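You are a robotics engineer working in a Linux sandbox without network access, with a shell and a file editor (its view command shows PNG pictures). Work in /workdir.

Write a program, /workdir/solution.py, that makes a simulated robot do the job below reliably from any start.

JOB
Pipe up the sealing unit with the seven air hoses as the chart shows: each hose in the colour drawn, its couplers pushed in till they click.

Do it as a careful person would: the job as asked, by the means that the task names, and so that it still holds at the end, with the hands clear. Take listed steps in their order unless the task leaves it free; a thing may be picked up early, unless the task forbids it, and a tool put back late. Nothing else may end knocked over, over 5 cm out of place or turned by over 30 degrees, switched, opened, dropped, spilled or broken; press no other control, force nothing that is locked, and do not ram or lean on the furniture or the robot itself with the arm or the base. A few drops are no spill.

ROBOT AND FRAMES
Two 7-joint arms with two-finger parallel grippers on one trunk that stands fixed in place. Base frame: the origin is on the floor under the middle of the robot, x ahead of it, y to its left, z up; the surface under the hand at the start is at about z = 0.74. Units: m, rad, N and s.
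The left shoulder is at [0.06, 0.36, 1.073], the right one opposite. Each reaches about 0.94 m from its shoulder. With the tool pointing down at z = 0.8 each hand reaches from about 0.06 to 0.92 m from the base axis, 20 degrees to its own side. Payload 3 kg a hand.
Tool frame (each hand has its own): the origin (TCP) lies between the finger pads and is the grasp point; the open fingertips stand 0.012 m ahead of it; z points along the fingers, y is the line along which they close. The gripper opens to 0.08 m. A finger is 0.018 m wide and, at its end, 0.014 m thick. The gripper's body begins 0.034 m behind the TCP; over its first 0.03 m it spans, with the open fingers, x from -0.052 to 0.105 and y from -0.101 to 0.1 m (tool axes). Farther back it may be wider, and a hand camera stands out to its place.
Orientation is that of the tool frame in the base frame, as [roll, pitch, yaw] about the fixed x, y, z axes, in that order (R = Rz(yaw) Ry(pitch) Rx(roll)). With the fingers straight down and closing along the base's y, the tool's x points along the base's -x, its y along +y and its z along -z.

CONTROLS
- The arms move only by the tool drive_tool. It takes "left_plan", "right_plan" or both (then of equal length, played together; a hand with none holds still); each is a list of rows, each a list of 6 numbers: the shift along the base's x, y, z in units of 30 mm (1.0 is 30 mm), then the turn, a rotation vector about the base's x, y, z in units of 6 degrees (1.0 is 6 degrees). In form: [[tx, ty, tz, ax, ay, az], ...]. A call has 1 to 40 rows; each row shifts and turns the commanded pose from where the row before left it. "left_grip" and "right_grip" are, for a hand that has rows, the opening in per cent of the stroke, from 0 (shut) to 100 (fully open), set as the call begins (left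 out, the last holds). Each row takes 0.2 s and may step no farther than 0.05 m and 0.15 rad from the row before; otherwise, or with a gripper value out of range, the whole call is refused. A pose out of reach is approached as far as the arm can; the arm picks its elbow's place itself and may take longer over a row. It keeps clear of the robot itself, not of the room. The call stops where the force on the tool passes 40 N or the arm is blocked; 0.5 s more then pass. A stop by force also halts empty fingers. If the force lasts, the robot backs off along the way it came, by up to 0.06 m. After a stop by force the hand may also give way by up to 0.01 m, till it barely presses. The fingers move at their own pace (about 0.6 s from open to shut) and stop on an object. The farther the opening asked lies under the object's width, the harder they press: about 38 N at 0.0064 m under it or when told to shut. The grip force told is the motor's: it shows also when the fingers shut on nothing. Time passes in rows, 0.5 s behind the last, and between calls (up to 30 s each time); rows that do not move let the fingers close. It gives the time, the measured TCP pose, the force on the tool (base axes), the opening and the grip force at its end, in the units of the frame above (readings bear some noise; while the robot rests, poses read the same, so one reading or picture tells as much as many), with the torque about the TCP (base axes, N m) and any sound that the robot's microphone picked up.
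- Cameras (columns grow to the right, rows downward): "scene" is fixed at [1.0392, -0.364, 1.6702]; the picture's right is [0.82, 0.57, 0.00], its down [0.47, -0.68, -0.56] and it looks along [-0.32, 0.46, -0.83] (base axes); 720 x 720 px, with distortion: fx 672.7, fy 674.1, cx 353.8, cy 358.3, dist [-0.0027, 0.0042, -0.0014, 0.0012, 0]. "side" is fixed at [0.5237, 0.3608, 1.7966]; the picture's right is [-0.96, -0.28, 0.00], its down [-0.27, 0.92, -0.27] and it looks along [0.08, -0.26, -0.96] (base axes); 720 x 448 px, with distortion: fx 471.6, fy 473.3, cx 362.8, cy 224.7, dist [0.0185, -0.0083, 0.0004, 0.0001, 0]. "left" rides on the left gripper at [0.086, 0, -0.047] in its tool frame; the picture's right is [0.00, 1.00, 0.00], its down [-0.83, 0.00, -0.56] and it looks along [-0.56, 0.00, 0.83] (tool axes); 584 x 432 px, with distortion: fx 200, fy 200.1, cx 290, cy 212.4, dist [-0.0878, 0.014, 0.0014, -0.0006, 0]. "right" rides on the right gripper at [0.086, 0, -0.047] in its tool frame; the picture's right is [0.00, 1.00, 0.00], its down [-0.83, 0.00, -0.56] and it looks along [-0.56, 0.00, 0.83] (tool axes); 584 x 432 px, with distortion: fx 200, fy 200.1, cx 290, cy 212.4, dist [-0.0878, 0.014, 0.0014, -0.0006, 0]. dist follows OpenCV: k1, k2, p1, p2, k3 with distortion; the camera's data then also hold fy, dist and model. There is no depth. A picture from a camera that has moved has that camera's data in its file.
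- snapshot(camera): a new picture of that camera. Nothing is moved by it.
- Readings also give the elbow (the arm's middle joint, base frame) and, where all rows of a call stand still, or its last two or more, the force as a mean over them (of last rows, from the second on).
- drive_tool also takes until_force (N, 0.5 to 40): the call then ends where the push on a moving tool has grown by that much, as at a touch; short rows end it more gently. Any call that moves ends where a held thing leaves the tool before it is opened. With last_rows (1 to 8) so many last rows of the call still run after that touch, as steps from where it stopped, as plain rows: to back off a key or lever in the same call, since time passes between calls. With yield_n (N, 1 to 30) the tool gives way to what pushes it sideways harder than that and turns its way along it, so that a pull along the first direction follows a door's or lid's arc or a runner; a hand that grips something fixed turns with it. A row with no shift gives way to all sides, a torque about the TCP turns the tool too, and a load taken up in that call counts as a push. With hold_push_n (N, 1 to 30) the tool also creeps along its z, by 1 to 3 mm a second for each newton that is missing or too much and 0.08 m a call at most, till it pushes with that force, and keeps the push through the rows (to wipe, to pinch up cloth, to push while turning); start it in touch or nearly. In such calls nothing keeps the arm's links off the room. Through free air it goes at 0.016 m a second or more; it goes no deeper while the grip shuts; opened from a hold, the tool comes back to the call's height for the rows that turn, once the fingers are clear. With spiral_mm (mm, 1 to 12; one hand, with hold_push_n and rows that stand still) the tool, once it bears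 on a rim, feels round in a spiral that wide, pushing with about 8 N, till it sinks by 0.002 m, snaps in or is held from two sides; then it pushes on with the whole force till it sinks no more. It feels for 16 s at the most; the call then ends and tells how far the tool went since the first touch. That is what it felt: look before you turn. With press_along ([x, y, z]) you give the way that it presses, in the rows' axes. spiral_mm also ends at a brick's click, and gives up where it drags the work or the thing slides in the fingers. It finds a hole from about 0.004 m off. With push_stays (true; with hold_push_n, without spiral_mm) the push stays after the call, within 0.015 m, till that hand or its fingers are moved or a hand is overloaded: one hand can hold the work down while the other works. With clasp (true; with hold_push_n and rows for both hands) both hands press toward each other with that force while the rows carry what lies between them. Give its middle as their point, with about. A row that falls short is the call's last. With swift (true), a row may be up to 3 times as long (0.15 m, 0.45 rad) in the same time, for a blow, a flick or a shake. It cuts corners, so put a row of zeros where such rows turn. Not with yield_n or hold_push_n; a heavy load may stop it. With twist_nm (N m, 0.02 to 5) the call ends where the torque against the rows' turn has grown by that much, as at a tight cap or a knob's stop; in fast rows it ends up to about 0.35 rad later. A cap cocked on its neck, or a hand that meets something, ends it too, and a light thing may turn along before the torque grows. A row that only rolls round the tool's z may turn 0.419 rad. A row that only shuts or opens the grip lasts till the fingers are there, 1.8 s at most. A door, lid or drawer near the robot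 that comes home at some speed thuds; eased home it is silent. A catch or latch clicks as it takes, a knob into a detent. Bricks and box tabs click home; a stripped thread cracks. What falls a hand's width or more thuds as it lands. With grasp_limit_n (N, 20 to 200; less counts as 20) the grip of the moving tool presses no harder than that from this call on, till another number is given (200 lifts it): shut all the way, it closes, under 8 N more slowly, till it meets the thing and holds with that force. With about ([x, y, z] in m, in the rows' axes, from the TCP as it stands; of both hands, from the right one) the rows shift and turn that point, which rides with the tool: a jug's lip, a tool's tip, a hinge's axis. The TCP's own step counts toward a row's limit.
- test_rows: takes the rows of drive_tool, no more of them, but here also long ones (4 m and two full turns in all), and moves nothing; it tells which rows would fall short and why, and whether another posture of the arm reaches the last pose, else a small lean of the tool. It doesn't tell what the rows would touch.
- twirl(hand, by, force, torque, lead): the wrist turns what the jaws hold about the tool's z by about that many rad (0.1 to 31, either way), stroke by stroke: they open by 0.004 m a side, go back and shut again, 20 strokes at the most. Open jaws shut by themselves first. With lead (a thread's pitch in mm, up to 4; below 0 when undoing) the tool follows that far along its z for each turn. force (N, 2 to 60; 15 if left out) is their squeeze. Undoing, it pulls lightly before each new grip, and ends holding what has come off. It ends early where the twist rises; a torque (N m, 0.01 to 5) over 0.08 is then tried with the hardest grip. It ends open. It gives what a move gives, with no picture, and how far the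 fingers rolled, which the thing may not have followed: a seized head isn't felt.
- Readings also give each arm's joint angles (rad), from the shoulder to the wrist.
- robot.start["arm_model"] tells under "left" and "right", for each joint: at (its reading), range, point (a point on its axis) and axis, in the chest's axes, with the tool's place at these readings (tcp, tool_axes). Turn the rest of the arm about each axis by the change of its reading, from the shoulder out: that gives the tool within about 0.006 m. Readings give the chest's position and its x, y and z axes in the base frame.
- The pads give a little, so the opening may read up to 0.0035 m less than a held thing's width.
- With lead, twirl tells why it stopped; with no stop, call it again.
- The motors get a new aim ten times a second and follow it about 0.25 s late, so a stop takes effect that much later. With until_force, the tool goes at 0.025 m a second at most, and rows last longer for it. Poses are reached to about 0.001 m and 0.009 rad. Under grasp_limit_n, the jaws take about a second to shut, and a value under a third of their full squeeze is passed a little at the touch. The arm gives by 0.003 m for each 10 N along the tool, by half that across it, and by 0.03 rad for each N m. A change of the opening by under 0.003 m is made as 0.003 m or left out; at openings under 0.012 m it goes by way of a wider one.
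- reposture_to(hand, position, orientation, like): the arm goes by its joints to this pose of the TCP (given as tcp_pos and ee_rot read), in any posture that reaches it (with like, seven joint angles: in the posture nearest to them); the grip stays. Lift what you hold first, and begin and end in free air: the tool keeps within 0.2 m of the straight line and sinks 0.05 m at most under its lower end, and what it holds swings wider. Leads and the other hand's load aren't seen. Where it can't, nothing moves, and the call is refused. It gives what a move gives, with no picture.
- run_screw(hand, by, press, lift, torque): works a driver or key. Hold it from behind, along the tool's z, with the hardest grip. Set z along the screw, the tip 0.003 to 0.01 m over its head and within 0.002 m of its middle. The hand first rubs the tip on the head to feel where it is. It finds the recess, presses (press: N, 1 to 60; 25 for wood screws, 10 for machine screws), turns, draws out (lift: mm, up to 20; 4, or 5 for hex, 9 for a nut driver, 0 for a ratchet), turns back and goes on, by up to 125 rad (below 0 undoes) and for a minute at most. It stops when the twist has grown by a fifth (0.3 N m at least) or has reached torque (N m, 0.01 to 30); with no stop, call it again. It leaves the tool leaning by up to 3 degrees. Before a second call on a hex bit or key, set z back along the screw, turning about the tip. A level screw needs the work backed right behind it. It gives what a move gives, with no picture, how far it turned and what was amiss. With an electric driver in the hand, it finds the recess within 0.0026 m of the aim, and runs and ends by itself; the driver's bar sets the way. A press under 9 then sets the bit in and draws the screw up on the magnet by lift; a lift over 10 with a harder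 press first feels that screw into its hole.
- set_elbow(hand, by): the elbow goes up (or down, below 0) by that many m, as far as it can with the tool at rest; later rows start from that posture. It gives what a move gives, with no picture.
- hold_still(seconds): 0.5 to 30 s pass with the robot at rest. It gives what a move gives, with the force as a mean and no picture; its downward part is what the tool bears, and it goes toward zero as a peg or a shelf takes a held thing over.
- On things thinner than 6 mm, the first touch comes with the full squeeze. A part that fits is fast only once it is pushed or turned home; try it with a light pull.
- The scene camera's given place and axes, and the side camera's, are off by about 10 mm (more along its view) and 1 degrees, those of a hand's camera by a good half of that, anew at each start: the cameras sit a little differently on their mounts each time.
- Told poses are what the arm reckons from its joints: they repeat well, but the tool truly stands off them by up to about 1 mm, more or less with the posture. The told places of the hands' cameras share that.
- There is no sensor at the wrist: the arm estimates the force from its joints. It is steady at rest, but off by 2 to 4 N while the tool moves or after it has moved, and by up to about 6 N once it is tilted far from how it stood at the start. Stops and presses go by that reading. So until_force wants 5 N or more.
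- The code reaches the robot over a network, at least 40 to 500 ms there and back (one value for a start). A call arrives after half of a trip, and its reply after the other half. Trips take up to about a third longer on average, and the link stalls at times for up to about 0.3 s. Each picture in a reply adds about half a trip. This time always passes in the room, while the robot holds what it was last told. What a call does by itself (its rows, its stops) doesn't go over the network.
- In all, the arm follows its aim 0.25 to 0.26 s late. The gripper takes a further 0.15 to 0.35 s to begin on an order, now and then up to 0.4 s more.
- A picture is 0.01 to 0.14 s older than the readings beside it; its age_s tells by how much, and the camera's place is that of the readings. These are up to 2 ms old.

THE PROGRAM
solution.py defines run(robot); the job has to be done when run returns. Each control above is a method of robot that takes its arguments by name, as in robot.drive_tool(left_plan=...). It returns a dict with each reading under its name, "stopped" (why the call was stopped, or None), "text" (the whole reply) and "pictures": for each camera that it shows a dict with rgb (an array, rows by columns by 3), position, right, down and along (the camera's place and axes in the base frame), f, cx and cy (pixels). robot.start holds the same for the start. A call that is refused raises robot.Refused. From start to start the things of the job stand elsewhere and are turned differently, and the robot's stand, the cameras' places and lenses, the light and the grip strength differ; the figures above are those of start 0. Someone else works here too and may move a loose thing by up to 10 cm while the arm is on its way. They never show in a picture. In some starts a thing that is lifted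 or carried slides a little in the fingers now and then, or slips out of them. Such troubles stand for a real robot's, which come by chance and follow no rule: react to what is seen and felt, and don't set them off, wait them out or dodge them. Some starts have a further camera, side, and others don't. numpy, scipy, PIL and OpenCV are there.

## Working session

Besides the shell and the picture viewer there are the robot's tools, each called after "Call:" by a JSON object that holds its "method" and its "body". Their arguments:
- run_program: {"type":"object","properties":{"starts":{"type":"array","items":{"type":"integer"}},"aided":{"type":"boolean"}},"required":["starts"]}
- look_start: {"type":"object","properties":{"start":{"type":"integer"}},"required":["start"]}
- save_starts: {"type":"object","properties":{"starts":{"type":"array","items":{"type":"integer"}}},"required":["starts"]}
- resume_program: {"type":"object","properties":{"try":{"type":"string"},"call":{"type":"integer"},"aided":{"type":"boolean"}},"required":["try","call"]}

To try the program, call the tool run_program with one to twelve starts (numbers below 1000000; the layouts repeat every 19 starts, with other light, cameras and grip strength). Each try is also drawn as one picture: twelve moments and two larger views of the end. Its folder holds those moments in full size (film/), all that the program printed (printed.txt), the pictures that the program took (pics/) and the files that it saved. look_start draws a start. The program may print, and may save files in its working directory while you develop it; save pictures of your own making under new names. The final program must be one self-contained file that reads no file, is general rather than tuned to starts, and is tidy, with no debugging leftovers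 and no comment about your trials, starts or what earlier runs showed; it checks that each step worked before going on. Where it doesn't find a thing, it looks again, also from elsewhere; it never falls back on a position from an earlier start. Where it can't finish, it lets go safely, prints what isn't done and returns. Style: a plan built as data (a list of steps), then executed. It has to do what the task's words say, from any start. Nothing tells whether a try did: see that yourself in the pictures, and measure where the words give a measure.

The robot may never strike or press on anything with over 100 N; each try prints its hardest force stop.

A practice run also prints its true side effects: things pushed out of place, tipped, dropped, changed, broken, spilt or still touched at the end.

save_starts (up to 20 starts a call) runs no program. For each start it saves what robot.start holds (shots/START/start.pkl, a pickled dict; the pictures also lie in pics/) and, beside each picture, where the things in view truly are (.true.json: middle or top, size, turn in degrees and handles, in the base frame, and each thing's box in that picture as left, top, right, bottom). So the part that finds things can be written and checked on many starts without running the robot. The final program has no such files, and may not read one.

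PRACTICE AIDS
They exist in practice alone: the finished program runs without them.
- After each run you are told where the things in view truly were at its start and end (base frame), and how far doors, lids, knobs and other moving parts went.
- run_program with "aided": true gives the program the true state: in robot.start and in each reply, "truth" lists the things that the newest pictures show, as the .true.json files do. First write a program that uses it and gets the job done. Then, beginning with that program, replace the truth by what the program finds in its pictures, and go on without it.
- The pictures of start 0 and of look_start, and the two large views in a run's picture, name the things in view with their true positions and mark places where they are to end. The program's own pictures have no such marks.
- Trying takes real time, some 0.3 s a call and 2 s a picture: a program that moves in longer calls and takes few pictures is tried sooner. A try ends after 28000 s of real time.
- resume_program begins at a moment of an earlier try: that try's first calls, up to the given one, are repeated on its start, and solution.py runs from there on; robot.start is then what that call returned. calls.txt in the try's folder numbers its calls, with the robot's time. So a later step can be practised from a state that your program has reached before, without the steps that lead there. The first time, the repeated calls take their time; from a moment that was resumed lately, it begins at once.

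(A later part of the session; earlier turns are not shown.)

```bash
cd /workdir; cat src/30_see.py src/40_scene.py
```

```text
# ---------------------------------------------------------------- finding hoses and couplers

@dataclass(eq=False)
class Coupler:
    colour: str
    place: np.ndarray
    yaw: float
    score: float = 1.0

    @property
    def tail(self):
        return self.place - 0.02 * heading(self.yaw)

    def overlaps(self, other):
        return distance(self.place, other.place) < 0.012


def ramp(values, zero, one):
    return np.clip((values - zero) / (one - zero), 0, 1).astype(np.float32)


def smooth(image, weights, sigma):
    """Weighted mean over a wide neighbourhood."""
    small = [cv2.GaussianBlur(cv2.resize(part, None, fx=0.25, fy=0.25, interpolation=cv2.INTER_AREA),
                              (0, 0), sigma / 4) for part in (image * weights[..., None], weights)]
    return cv2.resize((small[0] + 1e-3) / (small[1][..., None] + 1e-3), image.shape[1::-1])


def classify(shades):
    """How much each pixel looks like each colour and like steel; the table's shade is 1."""
    red, green, blue = cv2.split(shades)
    tint = (blue - red) / (blue + red + 0.25)
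    layers = {"blue": ramp(tint, 0.1, 0.32), "yellow": ramp(tint, -0.1, -0.34)}
    plain = 1 - layers["blue"] - layers["yellow"]
    layers["black"] = plain * ramp(green - 1.7 * np.clip(blue - red, 0, 0.1), 0.72, 0.44)
    layers["steel"] = (plain - layers["black"]) * np.maximum(ramp(blue - red, 0.02, 0.08),
                                                             ramp(green, 1.1, 1.3))
    return layers


def coupler_outlines(place, yaw, pitch=0.0):
    """The two rims of each of a coupler's parts, as an array of parts by points by three."""
    turn = np.linspace(0, 2 * np.pi, 16, endpoint=False)
    rims = [[np.c_[np.full(16, end), radius * np.cos(turn), radius * np.sin(turn)]
             for end in (back, front)] for back, front, radius, _ in COUPLER_PARTS]
    axes = Rotation.from_euler("ZY", [yaw, -pitch], degrees=True).as_matrix()
    return np.reshape(rims, (-1, 32, 3)) @ axes.T + place


def likeness(outlines, eye, to_pixels, colour, steel):
    """How well a coupler with these outlines explains patches of the colour and steel layers."""
    labels = np.zeros(colour.shape, np.uint8)
    pixels = np.round(16 * to_pixels(outlines)).astype(np.int32)
    for part in np.argsort(-np.linalg.norm(outlines.mean(1) - eye, axis=1)):
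        cv2.fillConvexPoly(labels, cv2.convexHull(pixels[part]), int(part) + 1, shift=4)
    drawn = labels > 0
    area, coloured, shiny = (np.bincount(labels[drawn] - 1, weights, len(COUPLER_PARTS))
                             for weights in (None, colour[drawn], steel[drawn]))
    gains = np.where([part[3] for part in COUPLER_PARTS], 2 * coloured - area,
                     0.9 * shiny - 0.3 * area - 0.3 * coloured)
    return gains.sum(), gains / (area + 1)


def climb(merit, start, steps, rounds=3):
    """Pattern search for the highest merit."""
    best, values = merit(start), np.array(start, float)
    for scale in 0.5 ** np.arange(rounds):
        for _ in range(6):
            trials = [values + sign * scale * step for step in np.diag(steps) for sign in (1, -1)]
            merits = [merit(trial) for trial in trials]
            if max(merits) <= best:
                break
            best, values = max(merits), trials[int(np.argmax(merits))]
    return best, values


class TopView:
    """What one picture shows on the table, as layers with a cell for each square millimetre."""

    CORNER = np.array([-0.42, -0.64])
    POINTS = grid(np.arange(-0.42, 0.2, 0.001), np.arange(-0.64, 0.64, 0.001), 0.004)

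    def __init__(self, view):
        self.view = view
        shades = view.sample(cv2.GaussianBlur(view.balanced(), (0, 0), 0.5), self.POINTS, 1.0)
        x, y = self.POINTS[..., 0], self.POINTS[..., 1]
        self.seen = (view.sample(self.open_pixels(), self.POINTS) > 0.99) & (x > TABLE[0][0]) & (
            x < TABLE[0][1]) & (y > TABLE[1][0]) & (y < TABLE[1][1])
        table = smooth(shades, self.seen.astype(np.float32), 30)
        for limit, sigma in ((0.25, 20), (0.12, 12)):
            bare = self.seen & (np.abs(shades / table - 1).max(2) < limit)
            table = smooth(shades, bare.astype(np.float32), sigma)
        flat = shades / table
        sharp = np.abs(cv2.GaussianBlur(flat, (0, 0), 1.2) - cv2.GaussianBlur(flat, (0, 0), 3))
        soft = self.seen & (sharp.max(2) < 0.035) & (flat.min(2) > 0.55) & (np.ptp(flat, 2) < 0.08)
        soft = cv2.erode(soft.astype(np.float32), np.ones((3, 3)))
        self.shades = flat / smooth(flat, soft, 6)
        self.layers = {name: layer * self.seen for name, layer in classify(self.shades).items()}
        self.couplers = [found for colour in COLOURS for found in self.find_couplers(colour)]

    def open_pixels(self):
        """Where the picture shows neither the gripper nor the unit."""
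        view, half = self.view, self.view.picture["opening"] / 2
        solids = [grid(xs, ends, zs) for xs, ys, zs in UNIT_BOXES
                  for ends in itertools.pairwise(np.linspace(*ys, 16))]
        for side in (1, -1):
            sections = [view.from_tool(grid([-x, x], side * (half + np.array(ys)), z))
                        for z, x, *ys in FINGER_SECTIONS]
            solids += [np.array(pair) for pair in itertools.pairwise(sections)]
        mask = np.ones(view.picture["rgb"].shape[:2], np.float32)
        mask[int(view.project(view.from_tool(np.array([0.0, 0.0, -0.028])))[1]):] = 0
        for corners in solids:
            if view.faces(corners).any():
                pixels = np.round(view.project(corners.reshape(-1, 3))).astype(np.int32)
                cv2.fillConvexPoly(mask, cv2.convexHull(pixels), 0)
        return mask

    def cells(self, points):
        """Column and row of the cells that show these points."""
        rays = np.asarray(points) - self.view.origin
        flat = self.view.origin + rays * (0.004 - self.view.origin[2]) / rays[..., 2:]
        return (flat[..., :2] - self.CORNER)[..., ::-1] * 1000

    def find_couplers(self, colour):
        patches = cv2.morphologyEx((cv2.blur(self.layers[colour], (3, 3)) > 0.5).astype(np.uint8),
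                                   cv2.MORPH_CLOSE, np.ones((5, 5)))
        depth = cv2.GaussianBlur(cv2.distanceTransform(patches, cv2.DIST_L2, 5), (0, 0), 1.5)
        depth += cv2.GaussianBlur(self.layers["steel"], (0, 0), 8) * 4
        found = []
        for _ in range(20):
            row, column = np.unravel_index(depth.argmax(), depth.shape)
            if depth[row, column] < 3.8:
                break
            cv2.circle(depth, (int(column), int(row)), 11, 0, -1)
            coupler = self.fit_coupler(colour, row, column)
            if coupler.score > 0.15 and not any(coupler.overlaps(other) for other in found):
                found.append(coupler)
        return found

    def fit_coupler(self, colour, row, column):
        shift = np.array([[2.0, 0, 100 - 2 * column], [0, 2.0, 100 - 2 * row]])
        patches = [cv2.warpAffine(self.layers[name], shift, (201, 201)) for name in (colour, "steel")]

        def judge(values):
            return likeness(coupler_outlines([*values[:2], SLEEVE_RADIUS], values[2]),
                            self.view.origin, lambda p: 2 * self.cells(p) + shift[:, 2], *patches)

        def merit(values):
            return judge(values)[0]

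        starts = [np.r_[self.POINTS[row, column, :2], yaw] for yaw in range(0, 360, 10)]
        merits = np.array([merit(start) for start in starts])
        tops = np.flatnonzero(merits == ndimage.maximum_filter1d(merits, 7, mode="wrap"))
        _, values = max((climb(merit, starts[k], [0.001, 0.001, 3.0])
                         for k in tops[np.argsort(-merits[tops])[:2]]), key=lambda fit: fit[0])
        hose, ferrule, sleeve, collar, _ = judge(values)[1]
        return Coupler(colour, np.r_[values[:2], SLEEVE_RADIUS], wrap(values[2]),
                       0.3 * hose + 0.3 * ferrule + 0.5 * sleeve + collar)


@dataclass(eq=False)
class Hose:
    """A hose as followed from one of its couplers; the other is None unless it is seen loose."""
    near: Coupler
    far: Coupler | None
    path: np.ndarray
    doubt: float = 0.0

    def reversed(self):
        """The hose from its other end; an unseen coupler is supposed there, with no score."""
        supposed = Coupler(self.near.colour, 6 * self.path[-1] - 5 * self.path[-2],
                           bearing(self.path[-1] - self.path[-2]), 0.0)
        return Hose(self.far or supposed, self.near, self.path[::-1], self.doubt)

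    @property
    def bend(self):
        """1 if the other leg lies on the left of the near coupler, -1 if on its right."""
        steps = np.diff(self.path[len(self.path) // 3:-len(self.path) // 3], axis=0)
        return np.sign(np.cross(steps[:-1], steps[1:])[:, 2].sum())


class Strand:
    """The likeliest courses of the hose that leaves a coupler, found by beam search."""

    TURNS = np.array([0, 5, -5, 12, -12, 22, -22, 36, -36])

    def __init__(self, coupler, start, evidence, length):
        self.coupler, self.beams = coupler, []
        places = start + np.outer([0, -0.002, 0.002], heading(coupler.yaw + 90)[:2])
        yaws, costs = np.full(3, coupler.yaw + 180.0), np.zeros(3)
        for _ in range(round(length / TRACE_STEP)):
            parents = np.repeat(np.arange(len(yaws)), len(self.TURNS))
            yaws = (yaws[:, None] + self.TURNS).ravel()
            places = places[parents] + TRACE_STEP * heading(yaws)[:, :2]
            costs = ((costs[:, None] + (self.TURNS / 28) ** 2).ravel()
                     + 2 * (1 - Scene.read(evidence, places)) ** 2)
            order = np.argsort(costs)
            keys = np.round(np.c_[places[order] / 0.002, yaws[order] % 360 / 12]) @ [1e5, 1e2, 1]
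            kept = order[np.sort(np.unique(keys, return_index=True)[1])[:400]]
            places, yaws, costs = places[kept], yaws[kept], costs[kept]
            self.beams.append((places, yaws, costs, parents[kept]))

    def path(self, level, index):
        points = []
        for places, _, _, parents in self.beams[level::-1]:
            points.append([*places[index], 0.0])
            index = parents[index]
        return np.array(points[::-1])

    def alone(self):
        return Hose(self.coupler, None, self.path(len(self.beams) - 1, 0))

    def join(self, other):
        """The best hose that the two strands make where they meet halfway."""
        best = (np.inf,)
        for level in round(HOSE_LENGTH / 2 / TRACE_STEP) + np.arange(-8, 8):
            (here, yaws, costs, _), (there, back, more, _) = self.beams[level], other.beams[level]
            gaps, kinks = distance(here[:200, None], there[:200]), wrap(yaws[:200, None] - back[:200] + 180)
            totals = (costs[:200, None] + more[:200] + ((2 * (level + 1) * TRACE_STEP - HOSE_LENGTH) / 0.014) ** 2
                      + np.minimum((gaps / 0.003) ** 2 + (kinks / 28) ** 2, 12 + gaps / 0.003))
            best = min(best, (totals.min(), level, *np.unravel_index(totals.argmin(), totals.shape)))
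        doubt, level, mine, theirs = best
        return Hose(self.coupler, other.coupler,
                    np.r_[self.path(level, mine), other.path(level, theirs)[-2::-1]], doubt)


class Scene:
    """Top views joined into one; each cell comes from the view that looks most squarely at it."""

    def __init__(self, views, least_score=0.33):
        self.tops = [TopView(view) for view in views]
        slants = np.array([distance(TopView.POINTS, top.view.origin) / top.view.origin[2]
                           + 9.0 * ~top.seen for top in self.tops])
        self.sources, self.seen = slants.argmin(0), slants.min(0) < 1.8
        self.layers = {name: self.seen * self.sources.choose([t.layers[name] for t in self.tops])
                       for name in COLOURS}
        self.clutter = np.clip(sum(self.layers.values()), 0, 1)
        self.couplers = []
        for found in sorted((c for top in self.tops for c in top.couplers), key=lambda c: -c.score):
            if found.score > least_score and not any(found.overlaps(c) for c in self.couplers):
                self.couplers.append(found)

    @staticmethod
    def cells(points):
        cells = (np.asarray(points)[..., :2] - TopView.CORNER) * 1000
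        return np.round(cells[..., ::-1]).astype(np.int32)

    @staticmethod
    def read(layer, points):
        cells = (np.asarray(points)[..., :2] - TopView.CORNER) * 1000
        return ndimage.map_coordinates(layer, np.moveaxis(np.atleast_2d(cells), -1, 0), order=1,
                                       mode="nearest")

    def source(self, point):
        """The top view from which the scene has the cell at this point."""
        column, row = self.cells(point)
        return self.tops[self.sources[row, column]]

    def paint(self, layer, coupler, value, width):
        ends = [coupler.place + along * heading(coupler.yaw) for along in (-0.008, 0.016)]
        cv2.line(layer, *self.cells(ends).tolist(), value, width)

    def evidence(self, colour):
        """How likely each cell lies on a hose of this colour; hidden cells count as undecided."""
        own = ramp(cv2.GaussianBlur(self.layers[colour], (0, 0), 1.2), 0.05,
                   0.4 if colour == "yellow" else 0.65)
        hidden = np.maximum(self.clutter - self.layers[colour], ~self.seen)
        evidence = np.maximum(own, 0.6 * cv2.dilate(hidden, np.ones((5, 5))))
        for coupler in self.couplers:
            self.paint(evidence, coupler, 0.5, 17)
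        return evidence

    def obstacles(self, hose):
        """What lies on the table besides this hose and its near coupler; couplers count most."""
        layer = ramp(self.clutter, 0.3, 0.7)
        cv2.polylines(layer, [self.cells(hose.path)], False, 0, 8)
        for coupler in self.couplers:
            outlines = self.source(coupler.place).cells(coupler_outlines(coupler.place, coupler.yaw))
            hull = cv2.convexHull(np.round(outlines[1:]).astype(np.int32).reshape(-1, 2))
            cv2.fillConvexPoly(layer, hull, 0)
            cv2.polylines(layer, [hull], True, 0, 5)
        for coupler in self.couplers:
            if coupler is not hose.near:
                self.paint(layer, coupler, 3, 13)
        return np.where(self.seen, layer, np.float32(0.08))

    def strand(self, coupler, length):
        start = coupler.tail[:2]
        if coupler.place[2] > 2 * SLEEVE_RADIUS:
            start = TopView.CORNER + self.source(start).cells(coupler.tail)[::-1] / 1000
        return Strand(coupler, start, self.evidence(coupler.colour), length)

    def hoses(self, plugged=(), strangers=()):
        """The hoses on the loose and the given plugged couplers, as followed from either end.

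        A coupler that lies where one of the strangers lay is hardly on a plugged hose.
        """
        strands = [self.strand(coupler, 1.06 * HOSE_LENGTH) for coupler in plugged]
        strands += [self.strand(coupler, 0.6 * HOSE_LENGTH) for coupler in self.couplers]
        joined = [a.join(b) for a, b in itertools.combinations(strands, 2)
                  if a.coupler.colour == b.coupler.colour]
        for hose in joined:
            hose.doubt += 35 * (hose.near in plugged and any(
                hose.far.overlaps(c) and abs(wrap(hose.far.yaw - c.yaw)) < 20 for c in strangers))
        hoses, taken = [], set()
        for hose in sorted(joined, key=lambda hose: hose.doubt):
            if hose.doubt < 55 and not taken & {hose.near, hose.far}:
                hoses += [hose, hose.reversed()]
                taken |= {hose.near, hose.far}
        return hoses + [strand.alone() for strand in strands if strand.coupler not in taken]
```

```bash
cd /workdir; cat src/50_arm.py src/60_choose.py
```

```text
# ---------------------------------------------------------------- moving an arm

def tool_turn(yaw, tilt):
    """Fingers down, camera at the back when facing along yaw, leaning back by tilt."""
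    return Rotation.from_euler("ZY", [yaw, 180 - tilt], degrees=True)


def before_port(port, gap, lift=0.0):
    """The pose in which a held coupler lines up with a port, the TCP that far from its mouth."""
    return np.array([-gap, PORTS[port], PORT_HEIGHT + GRASP_HEIGHT - SLEEVE_RADIUS + lift, 0, LEAN])


class Arm:
    """One arm. Its poses are (x, y, z, yaw, tilt); the yaw counts on past a half turn."""

    def __init__(self, robot, hand, frame):
        self.robot, self.hand, self.side = robot, hand, SIDES[hand]
        self.reading, self.mount = robot.start, np.zeros(6)
        self.wrist_range = np.degrees(robot.start["arm_model"][hand]["range"][-1]) + [4, -4]
        self.pose, self.sounds = np.zeros(5), set()
        self.refer_to(frame)

    def read(self, name):
        return np.array(self.reading[f"{self.hand}_{name}"])

    def refer_to(self, frame):
        self.frame = frame
        self.shoulder = frame.from_base(SHOULDER * [1, self.side, 1])
        self.pose = self.measured()

    def measured(self):
        axes = self.frame.axes.T @ Rotation.from_euler("xyz", self.read("ee_rot")).as_matrix()
        yaw = self.pose[3] + wrap(bearing(-axes[:, 0]) - self.pose[3])
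        tilt = -np.degrees(np.arcsin(axes[2, 0]))
        return np.r_[self.frame.from_base(self.read("tcp_pos")), yaw, tilt]

    def wrist_yaw(self, place, yaw):
        """The count of this yaw that lies nearest to the middle of the wrist's range."""
        middle = bearing(place[:2] - self.shoulder[:2]) + self.wrist_range.mean()
        return middle + wrap(yaw - middle)

    def reaches(self, *poses):
        x, y, z, yaw, tilt = np.array(poses, float).T
        lean = np.radians(tilt)[:, None]
        along = heading(yaw) * np.sin(lean) - [0, 0, 1] * np.cos(lean)
        wrist = np.c_[x, y, z] - WRIST_BACK * along - self.shoulder
        axial = (wrist * along).sum(1)
        stretch = np.hypot(axial, np.sqrt((wrist ** 2).sum(1) - axial ** 2) - WRIST_OFFSET)
        roll = yaw - np.degrees(np.arctan2(wrist[:, 1], wrist[:, 0]))
        return bool(np.all((stretch < ARM_STRETCH) & (stretch > 0.21) & (self.side * y > -0.25)
                           & (roll > self.wrist_range[0]) & (roll < self.wrist_range[1])))

    def serves(self, port):
        return self.reaches(before_port(port, 0.008))

    def listen(self, reply):
        for line in reply["text"].splitlines():
            if line.startswith("heard"):
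                self.sounds.update(re.findall(r"[a-z]+", line))
        return reply

    def heard(self, sound):
        """Whether there was this sound since it was last asked for."""
        there = sound in self.sounds
        self.sounds.discard(sound)
        return there

    def send(self, rows, opening, options):
        options = {**options, f"{self.hand}_plan": np.array(rows).tolist()}
        if opening is not None:
            options[f"{self.hand}_grip"] = 100 * min(opening / STROKE, 1.0)
        self.reading = self.listen(self.robot.drive_tool(**options))
        return self.reading["stopped"]

    def stay(self, rows, opening=None, **options):
        self.send(np.zeros((rows, 6)), opening, options)
        self.pose = self.measured()

    def drive(self, poses, opening=None, **options):
        """Go through the poses, one a row; tell why the call stopped, if it did.

        The rows count from the measured pose, which makes up for the arm's sag.
        """
        last, rows = (self.read("tcp_pos"), Rotation.from_euler("xyz", self.read("ee_rot"))), []
        for pose in poses:
            aim = self.frame.to_base(pose[:3]), tool_turn(pose[3] + self.frame.yaw, pose[4])
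            rows.append([*(aim[0] - last[0]) / 0.03,
                         *(aim[1] * last[1].inv()).as_rotvec(degrees=True) / 6])
            last = aim
        stopped = self.send(rows, opening, options)
        self.pose = np.array(poses[-1], float)
        gaps = np.array(poses) - self.measured()
        gaps = np.linalg.norm(gaps[:, :3], axis=1) + 0.002 * np.abs(wrap(gaps[:, 3:])).sum(1)
        if stopped or gaps[-1] > 0.01:
            self.pose = poses[gaps.argmin()]
            self.pose = self.measured()
        return stopped

    def move(self, *waypoints, step=0.04, ease=3, opening=None, **options):
        """Go along straight lines through the waypoints, with eased ends and corners."""
        path = np.array([self.pose, *waypoints], float)
        legs = np.diff(path, axis=0)
        marks = np.r_[0, np.cumsum(np.maximum(np.linalg.norm(legs[:, :3], axis=1) / step,
                                              np.linalg.norm(legs[:, 3:], axis=1) / 7.5))]
        calls = int(marks[-1] // (38 - ease)) + 1
        for first, last in itertools.pairwise(np.linspace(0, marks[-1], calls + 1)):
            ticks = np.pad(np.linspace(first, last, int(last - first) + 2), ease - 1, "edge")
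            poses = np.array([np.convolve(np.interp(ticks, marks, values), np.ones(ease) / ease,
                                          "valid") for values in path.T]).T
            stopped = self.drive(poses[1:], opening, **options)
            if stopped:
                return stopped
        return None

    def shift(self, x=0.0, y=0.0, z=0.0, **options):
        return self.move(self.pose + [x, y, z, 0, 0], **options)

    def settle(self):
        if np.linalg.norm((self.pose - self.measured())[:3]) > 0.0007:
            self.drive([self.pose])

    def set_opening(self, opening):
        self.stay(1, opening)
        return float(self.read("gripper_width"))

    def snapshot(self):
        return {**self.listen(self.robot.snapshot(camera=self.hand))["pictures"][self.hand],
                "tcp": self.read("tcp_pos"), "opening": self.read("gripper_width"),
                "tool": Rotation.from_euler("xyz", self.read("ee_rot")).as_matrix()}

    def look(self):
        return View(self.snapshot(), self.frame, self.mount)


# ---------------------------------------------------------------- planning moves

@dataclass(eq=False)
class Hold:
    """A way to take a hose: by its near coupler, or pinched at a point of its path."""
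    cost: float
    arm: Arm
    hose: Hose
    pose: np.ndarray
    opening: float
    point: int | None = None


@dataclass(eq=False)
class Leg:
    """A part of the way, with the length of a row and the number of rows that ease it."""
    waypoints: list
    step: float = 0.04
    ease: int = 3


@dataclass(eq=False)
class Move:
    """Take a hose, carry it along the legs, and plug it into the port or, with none, let go."""
    cost: float
    choices: "Choices"
    hold: Hold
    legs: list
    landing: np.ndarray
    port: str | None = None

    def dearer(self, extra):
        return replace(self, cost=self.cost + extra)


def cheapest(options):
    return min(filter(None, options), key=lambda option: option.cost, default=None)


def pose_at(place, z, yaw):
    return np.array([place[0], place[1], z, yaw, LEAN])


def turned(points, yaw):
    return np.asarray(points)[..., :2] @ heading(np.array([yaw, yaw + 90]))


def rectangle(place, yaw, back, front, half_width, spacing):
    """Rows of points, from back to front, that fill a rectangle turned to this yaw."""
    ahead = np.linspace(back, front, round((front - back) / spacing) + 1)
    aside = np.linspace(-half_width, half_width, round(2 * half_width / spacing) + 1)
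    return place[:3] + turned(grid(ahead, aside, 0.0), yaw)


def hand_fits(place, yaw, plugged):
    """Whether a hand can reach the table here without meeting the unit or a plugged coupler."""
    for name, part in HAND_PARTS.items():
        x, y, _ = rectangle(place, yaw, *part, 0.008).T
        if np.any((x > -0.004) & (y > UNIT_ENDS[0] - 0.006) & (y < UNIT_ENDS[1] + 0.006)):
            return False
        if name != "box" and any(np.any((x > -0.03) & (abs(y - PORTS[port]) < 0.009))
                                 for port in plugged):
            return False
    x, y, _ = rectangle(place, yaw, -0.012, 0.012, 0.028, 0.008).T
    (front, _), (right, left), _ = UNIT_BOXES[0]
    return not np.any((x > front - 0.004) & (y > right) & (y < left))


def on_table(points, margin):
    """Whether all the points lie on the table in front of the unit."""
    x, y = np.atleast_2d(points)[:, :2].T
    return np.all((x > TABLE[0][0] + margin) & (x < -margin) & (abs(y) < TABLE[1][1] - 0.1))


def under_loop(place, ports):
    """How surely the hose between these ports will hang over a place."""
    low, high = sorted(PORTS[port] for port in ports)
    return float(ramp(max(low - place[1], place[1] - high, -0.25 - place[0]), 0.05, 0.0))


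class Choices:
    """The ways to handle one hose of a scene, each with a cost that stands for its risk."""

    def __init__(self, fitter, scene, hose, anchor=None):
        self.arms, self.plugged, self.shunned = fitter.arms, fitter.plugged, list(fitter.shunned)
        self.scene, self.hose, self.anchor = scene, hose, anchor
        self.obstacles = scene.obstacles(hose)
        self.surroundings = cv2.blur(np.minimum(self.obstacles, 1), (45, 45))
        others = self.obstacles.copy()
        if hose.far:
            scene.paint(others, hose.far, 0, 19)
        self.crowding = 20 * cv2.blur(cv2.blur(others, (65, 65)), (65, 65))

    def burden(self):
        """The cost of drawing the hose out from under others."""
        path = self.hose.path
        over = Scene.read(self.scene.clutter - self.scene.layers[self.hose.near.colour], path)
        beside = Scene.read(cv2.dilate(np.minimum(self.obstacles, 1), np.ones((13, 13))), path)
        weights = np.where(np.arange(len(path)) * TRACE_STEP < 0.06, 2.5, 1.0)
        return min(float(weights @ (0.25 * ramp(over, 0.3, 0.7) + 0.015 * beside)), 2.0)

    def hold_at(self, arm, place, yaw, opening, cost, point=None):
        pose = pose_at(place, PINCH_HEIGHT if point else GRASP_HEIGHT, arm.wrist_yaw(place, yaw))
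        if not arm.reaches(pose) or not hand_fits(pose, yaw, self.plugged):
            return None

        def met(back, front, half_width):
            return Scene.read(self.obstacles, rectangle(pose, yaw, back, front, half_width, 0.0015))

        under_fingers = met(-0.01, 0.013, opening / 2 + 0.016).mean()
        under_camera = met(-0.11, -0.08, 0.018).mean()
        through_jaws = min(met(*span, opening / 2 + 0.006).clip(0, 1).max(1).mean()
                           for span in ((-0.036, -0.022), (0.022, 0.036)))
        cost += (25 * under_fingers + 0.3 * under_camera + 3 * through_jaws
                 + 2 * Scene.read(self.surroundings, pose)[0]
                 + 1.5 * sum(distance(pose, place) < 0.018 for place in self.shunned))
        return Hold(cost + abs(pose[3]) / 900, arm, self.hose, pose, opening, point)

    def grasp(self, arm):
        """The best hold on the coupler's sleeve; closing fingers take up some skew."""
        coupler = self.hose.near
        return cheapest(self.hold_at(arm, coupler.place, coupler.yaw + skew,
                                     0.022 + 0.00022 * abs(skew), (skew / 26) ** 2)
                        for skew in range(-24, 25, 8) if coupler.score)

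    def pinch(self, arm):
        """The best hold on the hose: near the coupler if it is plugged in, else at its middle."""
        path, holds = self.hose.path, []
        favoured = 0.04 if self.anchor else HOSE_LENGTH / 2
        own = cv2.dilate(self.scene.layers[self.hose.near.colour], np.ones((3, 3)))
        for point in range(5, min(len(path) - 3, round(0.58 * HOSE_LENGTH / TRACE_STEP))):
            if Scene.read(own, path[point - 2:point + 3]).min() < 0.35:
                continue
            nearby = path[point - 3:point + 4] - path[point]
            for flip, skew in itertools.product((0, 180), (0, 20, -20)):
                yaw = bearing(nearby[-1] - nearby[0]) + flip + skew
                opening = max(0.011 + 2 * np.abs(nearby @ heading(yaw + 90)).max(), 0.014)
                cost = 6 * abs(point * TRACE_STEP - favoured) + (skew / 40) ** 2
                holds.append(self.hold_at(arm, path[point], yaw, opening, cost, point))
        return cheapest(holds)

    def takers(self, place, yaw, ports):
        """The arms that could take a coupler that lies about so to one of the ports."""
        return [arm for arm in self.arms if any(arm.serves(port) for port in ports)
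                and arm.reaches(pose_at(place + [0.02, -0.03 * arm.side, 0], GRASP_HEIGHT,
                                        arm.wrist_yaw(place, yaw)))]

    def allows(self, hold, *poses):
        """Whether the arm and, if it is plugged in, the hose are long enough for the poses."""
        if self.anchor:
            root = port_mouth(self.anchor) + [-0.036, 0, 0.01]
            spans = np.linalg.norm(np.array(poses)[:, :3] - root, axis=1)
            if spans.max() > HOSE_LENGTH - 0.03 - (hold.point or 0) * TRACE_STEP:
                return False
        return hold.arm.reaches(*poses)

    def hanging(self, hold, foot, over, length):
        """Legs that lift the hose above foot and bring it to touch the table below a pose.

        It leaves and meets the table slowly, and is eased for one period, so as not to swing.
        """
        lifted = pose_at(np.clip(foot, [-0.24, -1, 0], [-0.08, 1, 0]), over[2], over[3])
        lifted = next(pose for pose in np.linspace(lifted, over, 21) if self.allows(hold, pose))
        nearly, clear = (pose_at(lifted, max(length + z, 0.1), over[3]) for z in (-0.06, 0.015))
        return [Leg([hold.pose + [0, 0, 0.06, 0, 0], nearly]), Leg([clear], 0.004, 1),
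                Leg([lifted, over, pose_at(over, length + 0.022, over[3])], 0.04,
                    round(10 * np.sqrt(length))),
                Leg([pose_at(over, length - 0.018, over[3])], 0.003, 1)]

    def first_end(self, hold, port, mate):
        """The move to a port that lays the hose in two stretches, with its far end in the open."""
        root, ahead = np.array([-0.03, PORTS[port], 0.0]), np.array([HANG_OFFSET, 0, 0])
        options = []
        for side, x, aside in itertools.product((1, -1), (-0.16, -0.19, -0.22, -0.25),
                                                np.arange(0.19, 0.39, 0.03)):
            tip = np.array([x, PORTS[port] + side * aside, 0.0])
            span = distance(tip, root) / HOSE_LENGTH
            if span > 0.98 or not on_table(tip, 0.04):
                continue
            outward = bearing(tip - root) + side * np.degrees(np.arccos(span))
            knee = root + HOSE_LENGTH / 2 * heading(outward)
            back = (knee - tip) / distance(knee, tip)
            way = [pose_at(place + ahead, HANG_LENGTH + z, 0) for place, z in (
                (tip, 0.055), (tip + 0.02 * back, -0.018), (tip + 0.12 * back, -0.064),
                (knee, -0.154))]
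            if hold.arm.reaches(*way):
                landing = tip + 0.025 * back
                takers = self.takers(landing, bearing(-back), [mate])
                cost = (Scene.read(self.crowding, landing)[0] + 4 * abs(x + 0.2)
                        + 1.0 * (side * (PORTS[mate] - PORTS[port]) < 0)
                        + 0.3 * (side != self.hose.bend) + 2.0 * (not takers))
                options.append((cost, way, landing))
        if not options:
            return None
        cost, way, landing = min(options, key=lambda option: option[0])
        foot = (self.hose.far or self.hose.near).place + ahead
        legs = [*self.hanging(hold, foot, way[0], HANG_LENGTH),
                Leg([*way[1:], before_port(port, 0.06, 0.04)], 0.03, 4)]
        return Move(hold.cost + cost, self, hold, legs, landing, port)

    def second_end(self, hold, port):
        """The move to a port in an arc over the other hoses."""
        middle = np.clip((hold.pose[1] + PORTS[port]) / 2, *PORTS[self.anchor] + np.r_[-0.28, 0.28])
        way = [hold.pose + [0, 0, 0.07, 0, 0], pose_at([-0.19, middle], 0.17, 0.3 * hold.pose[3]),
               before_port(port, 0.1, 0.07), before_port(port, 0.06, 0.04)]
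        cost = hold.cost + 0.3 * abs(hold.arm.pose[1] - hold.pose[1])
        return Move(cost, self, hold, [Leg(way, 0.03)], hold.pose[:3], port)

    def shift(self, hold, ports):
        """The move that lays the coupler in the open, where an arm can take it to a port."""
        coupler, options = self.hose.near, []
        length = 0.036 + hold.point * TRACE_STEP if hold.point else 0.0
        shape = np.r_[[hold.pose[:3]], self.hose.path[:(hold.point or 0) + 12:4]] - coupler.place
        for turn, x, y in itertools.product(range(-150, 181, 30), np.arange(-0.26, -0.13, 0.03),
                                            np.arange(-0.45, 0.46, 0.03)):
            place = np.array([x, y, 0.0])
            points, far = place + turned(shape, turn), distance(place, coupler.place)
            if on_table(points, 0.05) and far > 0.04:
                cost = (1.2 * Scene.read(self.crowding, place)[0] + 4 * abs(x + 0.19)
                        + 0.3 * Scene.read(self.crowding, points).mean() + abs(turn) / 400
                        + far * (1.2 if hold.point or self.anchor else 4.0))
                options.append((cost, place, points[0], turn))
        for cost, place, end, turn in sorted(options, key=lambda option: option[0]):
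            yaw = hold.pose[3] + turn
            over = pose_at(place, max(length + 0.055, TRAVEL_HEIGHT), yaw)
            way = [pose_at(place + share * (end - place), 0.03 + rest * max(length - 0.048, 0), yaw)
                   for share, rest in ((0.1, 1.0), (0.4, 0.85), (0.75, 0.45), (1.0, 0.0))]
            if (self.allows(hold, over, *way) and self.takers(place, coupler.yaw + turn, ports)
                    and hand_fits(end, yaw, self.plugged)
                    and hand_fits(place + [0.02, 0, 0], coupler.yaw + turn, self.plugged)):
                legs = (self.hanging(hold, coupler.place, over, length) if hold.point
                        else [Leg([pose_at(hold.pose, 0.085, hold.pose[3]), over])])
                return Move(hold.cost + cost - 0.5 * hold.arm.side * hold.pose[1], self, hold,
                            [*legs, Leg(way, 0.025)], place)
        return None

    def best_shift(self, ports):
        holds = [hold for arm in self.arms for hold in (self.grasp(arm), self.pinch(arm)) if hold]
        return cheapest(self.shift(hold, ports) for hold in holds)
```

```bash
cd /workdir; cat src/70_job.py
```

```text
# ---------------------------------------------------------------- doing the job

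class Setback(Exception):
    """Something went otherwise than meant and has to be tried again."""


@dataclass(eq=False)
class Step:
    """One line of the chart: a hose of this colour between two ports."""
    ports: tuple
    colour: str
    landing: float | None = None
    tries: int = 0

    def __str__(self):
        return f"{self.colour} hose from {' to '.join(self.ports)}"

    @property
    def side(self):
        return np.sign(sum(PORTS[port] for port in self.ports))


class Fitter:
    """Works through the plan with both arms and keeps track of what is plugged in."""

    def __init__(self, robot, plan):
        self.robot, self.plan, self.arms = robot, plan, []
        self.plugged, self.doubtful = set(), set()
        self.shunned, self.strangers = [], []
        self.setbacks = self.shifts = 0

    def steps(self, ends):
        """The steps that have so many ends plugged in."""
        return [step for step in self.plan if len(self.plugged & set(step.ports)) == ends]

    # Moving.

    def go(self, arm, *waypoints, **options):
        stopped = arm.move(*waypoints, **options)
        if stopped:
            raise Setback(stopped)

    def travel(self, arm, pose, opening=None):
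        """Park the other hand, then take this one, empty, over everything to a pose."""
        for other in self.arms:
            if other is not arm:
                self.park(other)
        self.rise(arm)
        self.go(arm, pose, step=0.048, opening=opening)

    def rise(self, arm):
        if arm.pose[2] < TRAVEL_HEIGHT - 0.012:
            arm.shift(z=TRAVEL_HEIGHT - arm.pose[2], step=0.03, ease=2)

    def sink(self, arm, pose):
        """Feel the way down to a pose; tell by how much the tool stays above it."""
        heights = [z for z in (*np.arange(0.028, 0.003, -0.004), 0.002, 0.001, 0.0)
                   if pose[2] + z < arm.pose[2] + 0.001]
        arm.drive([pose + [0, 0, z, 0, 0] for z in heights], until_force=10)
        return arm.measured()[2] - pose[2]

    def park(self, arm):
        pose = np.array([-0.2, 0.5 * arm.side, 0.27, 0, 0])
        if np.abs(arm.pose - pose)[:3].max() > 0.02:
            self.rise(arm)
            arm.move(pose, step=0.048)

    def let_go(self, arm):
        arm.set_opening(max(arm.read("gripper_width") + 0.0055, 0.013))
        self.rise(arm)

    def recover(self):
        """Lay down whatever is still held, and get the hands clear."""
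        for arm in self.arms:
            if arm.read("grip_force") > 10:
                if arm.read("gripper_width") > 0.001 and arm.pose[2] > 0.04:
                    place = [np.clip(arm.pose[0], -0.2, -0.15), arm.pose[1]]
                    arm.move(*(pose_at(place, z, arm.pose[3]) for z in (arm.pose[2], 0.04)))
                self.let_go(arm)
            self.rise(arm)

    # Looking.

    def find_unit(self):
        """Find the unit roughly by its buttons, then closely with each hand's camera."""
        frame = Frame(*self.spot_unit())
        self.arms = [Arm(self.robot, hand, frame) for hand in SIDES]
        for arm in self.arms:
            for inward in (0.0, 0.05, 0.11):
                pictures = []
                for x, y, z, yaw, tilt in CALIBRATION_POSES:
                    self.travel(arm, [x, arm.side * (y - inward), z, arm.side * yaw, tilt], STROKE)
                    pictures.append(arm.snapshot())
                frame, arm.mount, sound = calibrate(pictures, arm.frame)
                if sound:
                    arm.refer_to(frame)
                    break
            else:
                raise Setback("the ports of the unit cannot be made out")

    def spot_unit(self):
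        poses = [pose for picture in self.robot.start["pictures"].values()
                 for pose in unit_from_buttons(picture)]
        x, y, yaw = np.median(poses, 0)
        return x, y, TABLE_Z, yaw

    def survey(self, ys):
        """Look down on the table at these places along it; after setbacks, from others nearby."""
        x, aside, tilt = SURVEY_POSES[self.setbacks % len(SURVEY_POSES)]
        arms = sorted(self.arms, key=lambda arm: abs(arm.pose[1]))
        views = []
        for y in sorted(ys, key=lambda y: -arms[0].side * y):
            pose = [x, y + aside, 0.22, 0, tilt]
            arm = next((arm for arm in arms if arm.reaches(pose)), None)
            if arm:
                self.travel(arm, pose, STROKE)
                views.append(arm.look())
        if not views:
            raise Setback("no hand can look at that place")
        return Scene(views, 0.33 if self.setbacks < 3 else 0.2)

    def inspect(self):
        """Look the finished piping over, and note the ports that may have come undone."""
        scene = self.survey((0.18, 0.0, -0.17))
        if any(coupler.score > 0.6 for coupler in scene.couplers):
            self.doubtful |= self.plugged
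        for top in scene.tops:
            self.doubtful.update(port for port in find_ports(top.view, 0.004)
                                 if abs(PORTS[port] - top.view.origin[1]) < 0.1 and port != "T")

    # Handling.

    def check_hold(self, hold):
        """Look closely at what is to be taken, and correct the hold."""
        arm, hose, pose = hold.arm, hold.hose, hold.pose
        above = pose_at(pose[:3] + 0.03 * heading(pose[3]), TRAVEL_HEIGHT - 0.01, pose[3])
        if not arm.reaches(above):
            above[:2] = pose[:2]
        self.travel(arm, above, hold.opening)
        scene = Scene([arm.look()], 0.25)
        if hold.point:
            offsets = np.arange(-0.012, 0.0121, 0.0005)
            shifts = np.outer(offsets, heading(pose[3] + 90))
            layer = cv2.GaussianBlur(scene.layers[hose.near.colour], (0, 0), 1.0)
            match = Scene.read(layer, hose.path[hold.point - 2:hold.point + 3] + shifts[:, None])
            best = np.argmax(match.mean(1) - 15 * np.abs(offsets))
            if match[best].mean() > 0.4:
                return replace(hold, pose=pose + [*shifts[best], 0, 0])
            return None
        for coupler in scene.couplers:
            if coupler.colour == hose.near.colour and coupler.overlaps(hose.near):
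                better = Choices(self, scene, scene.strand(coupler, 0.06).alone()).grasp(arm)
                if better and better.cost < hold.cost + 1.2 + 0.5 * self.setbacks:
                    return better
        return None

    def take(self, planned):
        hold = self.check_hold(planned)
        self.shunned.append(planned.pose[:3])
        if not hold:
            raise Setback("the hose does not lie as it seemed to")
        arm = hold.arm
        if abs(hold.pose[3] - arm.pose[3]) > 20:
            self.go(arm, pose_at(hold.pose, arm.pose[2], hold.pose[3]))
        self.go(arm, *(hold.pose + [0, 0, z, 0, 0] for z in (0.075, 0.028)), step=0.025, ease=2,
                opening=hold.opening)
        if self.sink(arm, hold.pose) > 0.0045:
            raise Setback("something lies under the fingers")
        width = arm.set_opening(0.0)
        low, high = (0.0012, 0.0042) if hold.point else (0.0115, 0.0142)
        if not low < width < high:
            raise Setback(f"the fingers closed to {1000 * width:.1f} mm")
        self.shunned.pop()
        return replace(hold, pose=pose_at(hold.pose, arm.measured()[2], hold.pose[3]))

    def carry(self, arm, *legs):
        width = arm.read("gripper_width")
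        for leg in legs:
            self.go(arm, *leg.waypoints, step=leg.step, ease=leg.ease)
            if arm.read("gripper_width") < max(0.3 * width, width - 0.004):
                raise Setback("the hose slipped out of the fingers")

    def lay_down(self, arm, hold):
        if not hold.point:
            self.sink(arm, pose_at(arm.pose, hold.pose[2] + 0.002, arm.pose[3]))
        self.let_go(arm)

    def push_home(self, hold, port):
        """Push the held coupler into a port. If it jams, level it by how far its tip was off."""
        arm, offset = hold.arm, np.array([0, 0, hold.pose[2] - GRASP_HEIGHT + 0.0004, 0, 0])
        for _ in range(2):
            way = [before_port(port, 0.044, 0.003) + offset, before_port(port, 0.034) + offset]
            self.carry(arm, Leg(way, 0.015, 2))
            arm.settle()
            height = arm.measured()[2]
            self.doubtful.add(port)
            arm.heard("snap")
            arm.stay(4, hold_push_n=PUSH_FORCE, spiral_mm=5,
                     press_along=arm.frame.axes[:, 0].tolist())
            clicked = arm.heard("snap")
            if not clicked:
                offset[4] += np.degrees((arm.measured()[2] - height) / COUPLER_PARTS[-1][1])
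                self.carry(arm, Leg([arm.pose - [0.02, 0, 0, 0, 0]], 0.004, 1))
            self.doubtful.discard(port)
            if clicked:
                return True
        return False

    def feel_port(self, port):
        """Feel for a coupler in a port, by its ferrule, and press it home if it is there."""
        arm = min(self.arms, key=lambda arm: (not arm.serves(port), abs(arm.pose[1] - PORTS[port])))
        self.travel(arm, before_port(port, 0.04, 0.066), 0.017)
        self.go(arm, before_port(port, 0.04, 0.024), ease=2)
        self.sink(arm, before_port(port, 0.04))
        there = arm.set_opening(0.0) > 0.0042
        arm.heard("snap")
        if there:
            arm.shift(x=0.014, step=0.0008, ease=1, until_force=PUSH_FORCE + 6)
        self.doubtful.discard(port)
        if there and (arm.heard("snap") or port in self.plugged):
            self.plugged.add(port)
            self.let_go(arm)
        else:
            print(f"port {port} is not plugged")
            self.plugged.discard(port)
            self.recover()

    def perform(self, step, move):
        hold = self.take(move.hold)
        arm, step.landing = hold.arm, move.landing[1]
        self.carry(arm, *move.legs)
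        if not move.port:
            self.lay_down(arm, hold)
            self.shifts += 1
        elif self.push_home(hold, move.port):
            print(f"{step}: clicked into port {move.port}")
            self.plugged.add(move.port)
            self.shifts = self.setbacks = 0
            self.let_go(arm)
        else:
            self.carry(arm, Leg([before_port(move.port, 0.09, 0.04)]))
            back = move.choices.shift(hold, [move.port])
            if back:
                step.landing = back.landing[1]
                self.carry(arm, Leg(back.legs[0].waypoints[1:]), back.legs[1])
                self.lay_down(arm, hold)
            raise Setback(f"no click at port {move.port}")

    # Choosing the next move.

    def plan_first_end(self):
        """Begin whichever step is easiest, or shift a hose so that one can be begun."""
        scene, waiting = self.survey((0.33, 0.0, -0.33)), self.steps(0)
        hoses, self.strangers = scene.hoses(), scene.couplers
        moves, shifts = {}, []
        for hose in hoses:
            choices = Choices(self, scene, hose)
            ends = (hose.near, hose.far or hose.near)
            holds = list(filter(None, (choices.grasp(arm) for arm in self.arms)))
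            base = choices.burden() - 2 * sum(end.place[0] for end in ends) + 3.0 * (not hose.far)
            costs = {step: base + self.hindrance(step, hose, hoses)
                     for step in waiting if step.colour == hose.near.colour}
            for step, hold in itertools.product(costs, holds):
                for port, mate in itertools.permutations(step.ports):
                    move = hold.arm.serves(port) and choices.first_end(hold, port, mate)
                    if move:
                        moves[move.dearer(costs[step])] = step
            if costs:
                step = min(costs, key=costs.get)
                needless = any(hand_fits(end.place, end.yaw, self.plugged) for end in ends)
                shifts.append((costs[step] + 0.5 + needless + 0.7 * self.shifts, choices, step))
        for extra, choices, step in sorted(shifts, key=lambda shift: shift[0]):
            move = all(extra < move.cost for move in moves) and choices.best_shift(step.ports)
            if move:
                moves[move.dearer(extra)] = step
        if not moves:
            raise Setback("no hose of a wanted colour can be taken")
        return moves[cheapest(moves)], cheapest(moves)

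    def hindrance(self, step, hose, hoses):
        """How much harder the other steps get if this hose is now used for this step."""
        waiting, side = self.steps(0), np.sign(hose.path[:, 1].mean())
        covered = sum(under_loop(other.near.place, step.ports) for other in hoses
                      if other.near not in (hose.near, hose.far))
        freed = max(under_loop(hose.near.place, other.ports) for other in waiting)
        spare = (sum(h.near.colour == step.colour and h.path[:, 1].mean() * side > 0 for h in hoses)
                 > 2 * sum(other.colour == step.colour and other.side == side for other in waiting))
        return (0.7 * covered - 0.8 * freed + 1.5 * (step.side != side and not spare)
                + 2 * abs(PORTS[step.ports[0]] - PORTS[step.ports[1]]))

    def plan_second_end(self, step):
        """Follow the step's hose from its port; plug in its free end, or first shift it."""
        anchor, port = sorted(step.ports, key=lambda port: port not in self.plugged)
        step.tries += 1
        landing = PORTS[anchor] if step.landing is None else step.landing
        scene = self.survey([0.35 * PORTS[anchor] + 0.65 * landing])
        root = Coupler(step.colour, port_mouth(anchor) - [0.016, 0, 0], 0.0)
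        hose = next(h for h in scene.hoses([root], self.strangers) if h.near is root).reversed()
        step.landing = hose.near.place[1]
        if not hose.near.score and (not self.setbacks or abs(step.landing - landing) > 0.15):
            raise Setback(f"the free end of the {step} is not in sight")
        choices = Choices(self, scene, replace(hose, far=None), anchor)
        holds = filter(None, (choices.grasp(arm) for arm in self.arms if arm.serves(port)))
        move = cheapest(choices.second_end(hold, port) for hold in holds)
        if not move or move.cost > 1.7:
            shift = choices.best_shift([port])
            move = cheapest([move, shift and shift.dearer(0.3 + 0.7 * self.shifts)])
        if not move:
            raise Setback(f"the free end of the {step} cannot be taken")
        return step, move

    def advance(self):
        """Do the next thing that the plan needs; tell whether anything was left to do."""
        if any([arm.heard("pop") for arm in self.arms]):
            self.doubtful |= self.plugged
        begun = min(self.steps(1), key=lambda step: step.tries, default=None)
        if self.doubtful:
            for port in sorted(self.doubtful, key=PORTS.get):
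                self.feel_port(port)
        elif begun and (begun.tries < 8 or not self.steps(0)):
            self.perform(*self.plan_second_end(begun))
        elif self.steps(0):
            self.perform(*self.plan_first_end())
        else:
            return False
        return True

    def execute(self):
        self.find_unit()
        inspections = 2
        for _ in range(MOST_MOVES):
            try:
                if not self.advance():
                    if inspections:
                        inspections -= 1
                        self.inspect()
                    if not self.doubtful:
                        return
            except (Setback, self.robot.Refused) as setback:
                print("trying again:", setback)
                self.setbacks += 1
                self.recover()


def run(robot):
    plan = [Step((one, other), colour) for one, other, colour in CHART]
    fitter = Fitter(robot, plan)
    try:
        fitter.execute()
    except (Setback, robot.Refused) as setback:
        print("giving up:", setback)
        fitter.recover()
    for arm in fitter.arms:
        fitter.park(arm)
    for step in plan:
        if step not in fitter.steps(2):
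            print("not done:", step)
```

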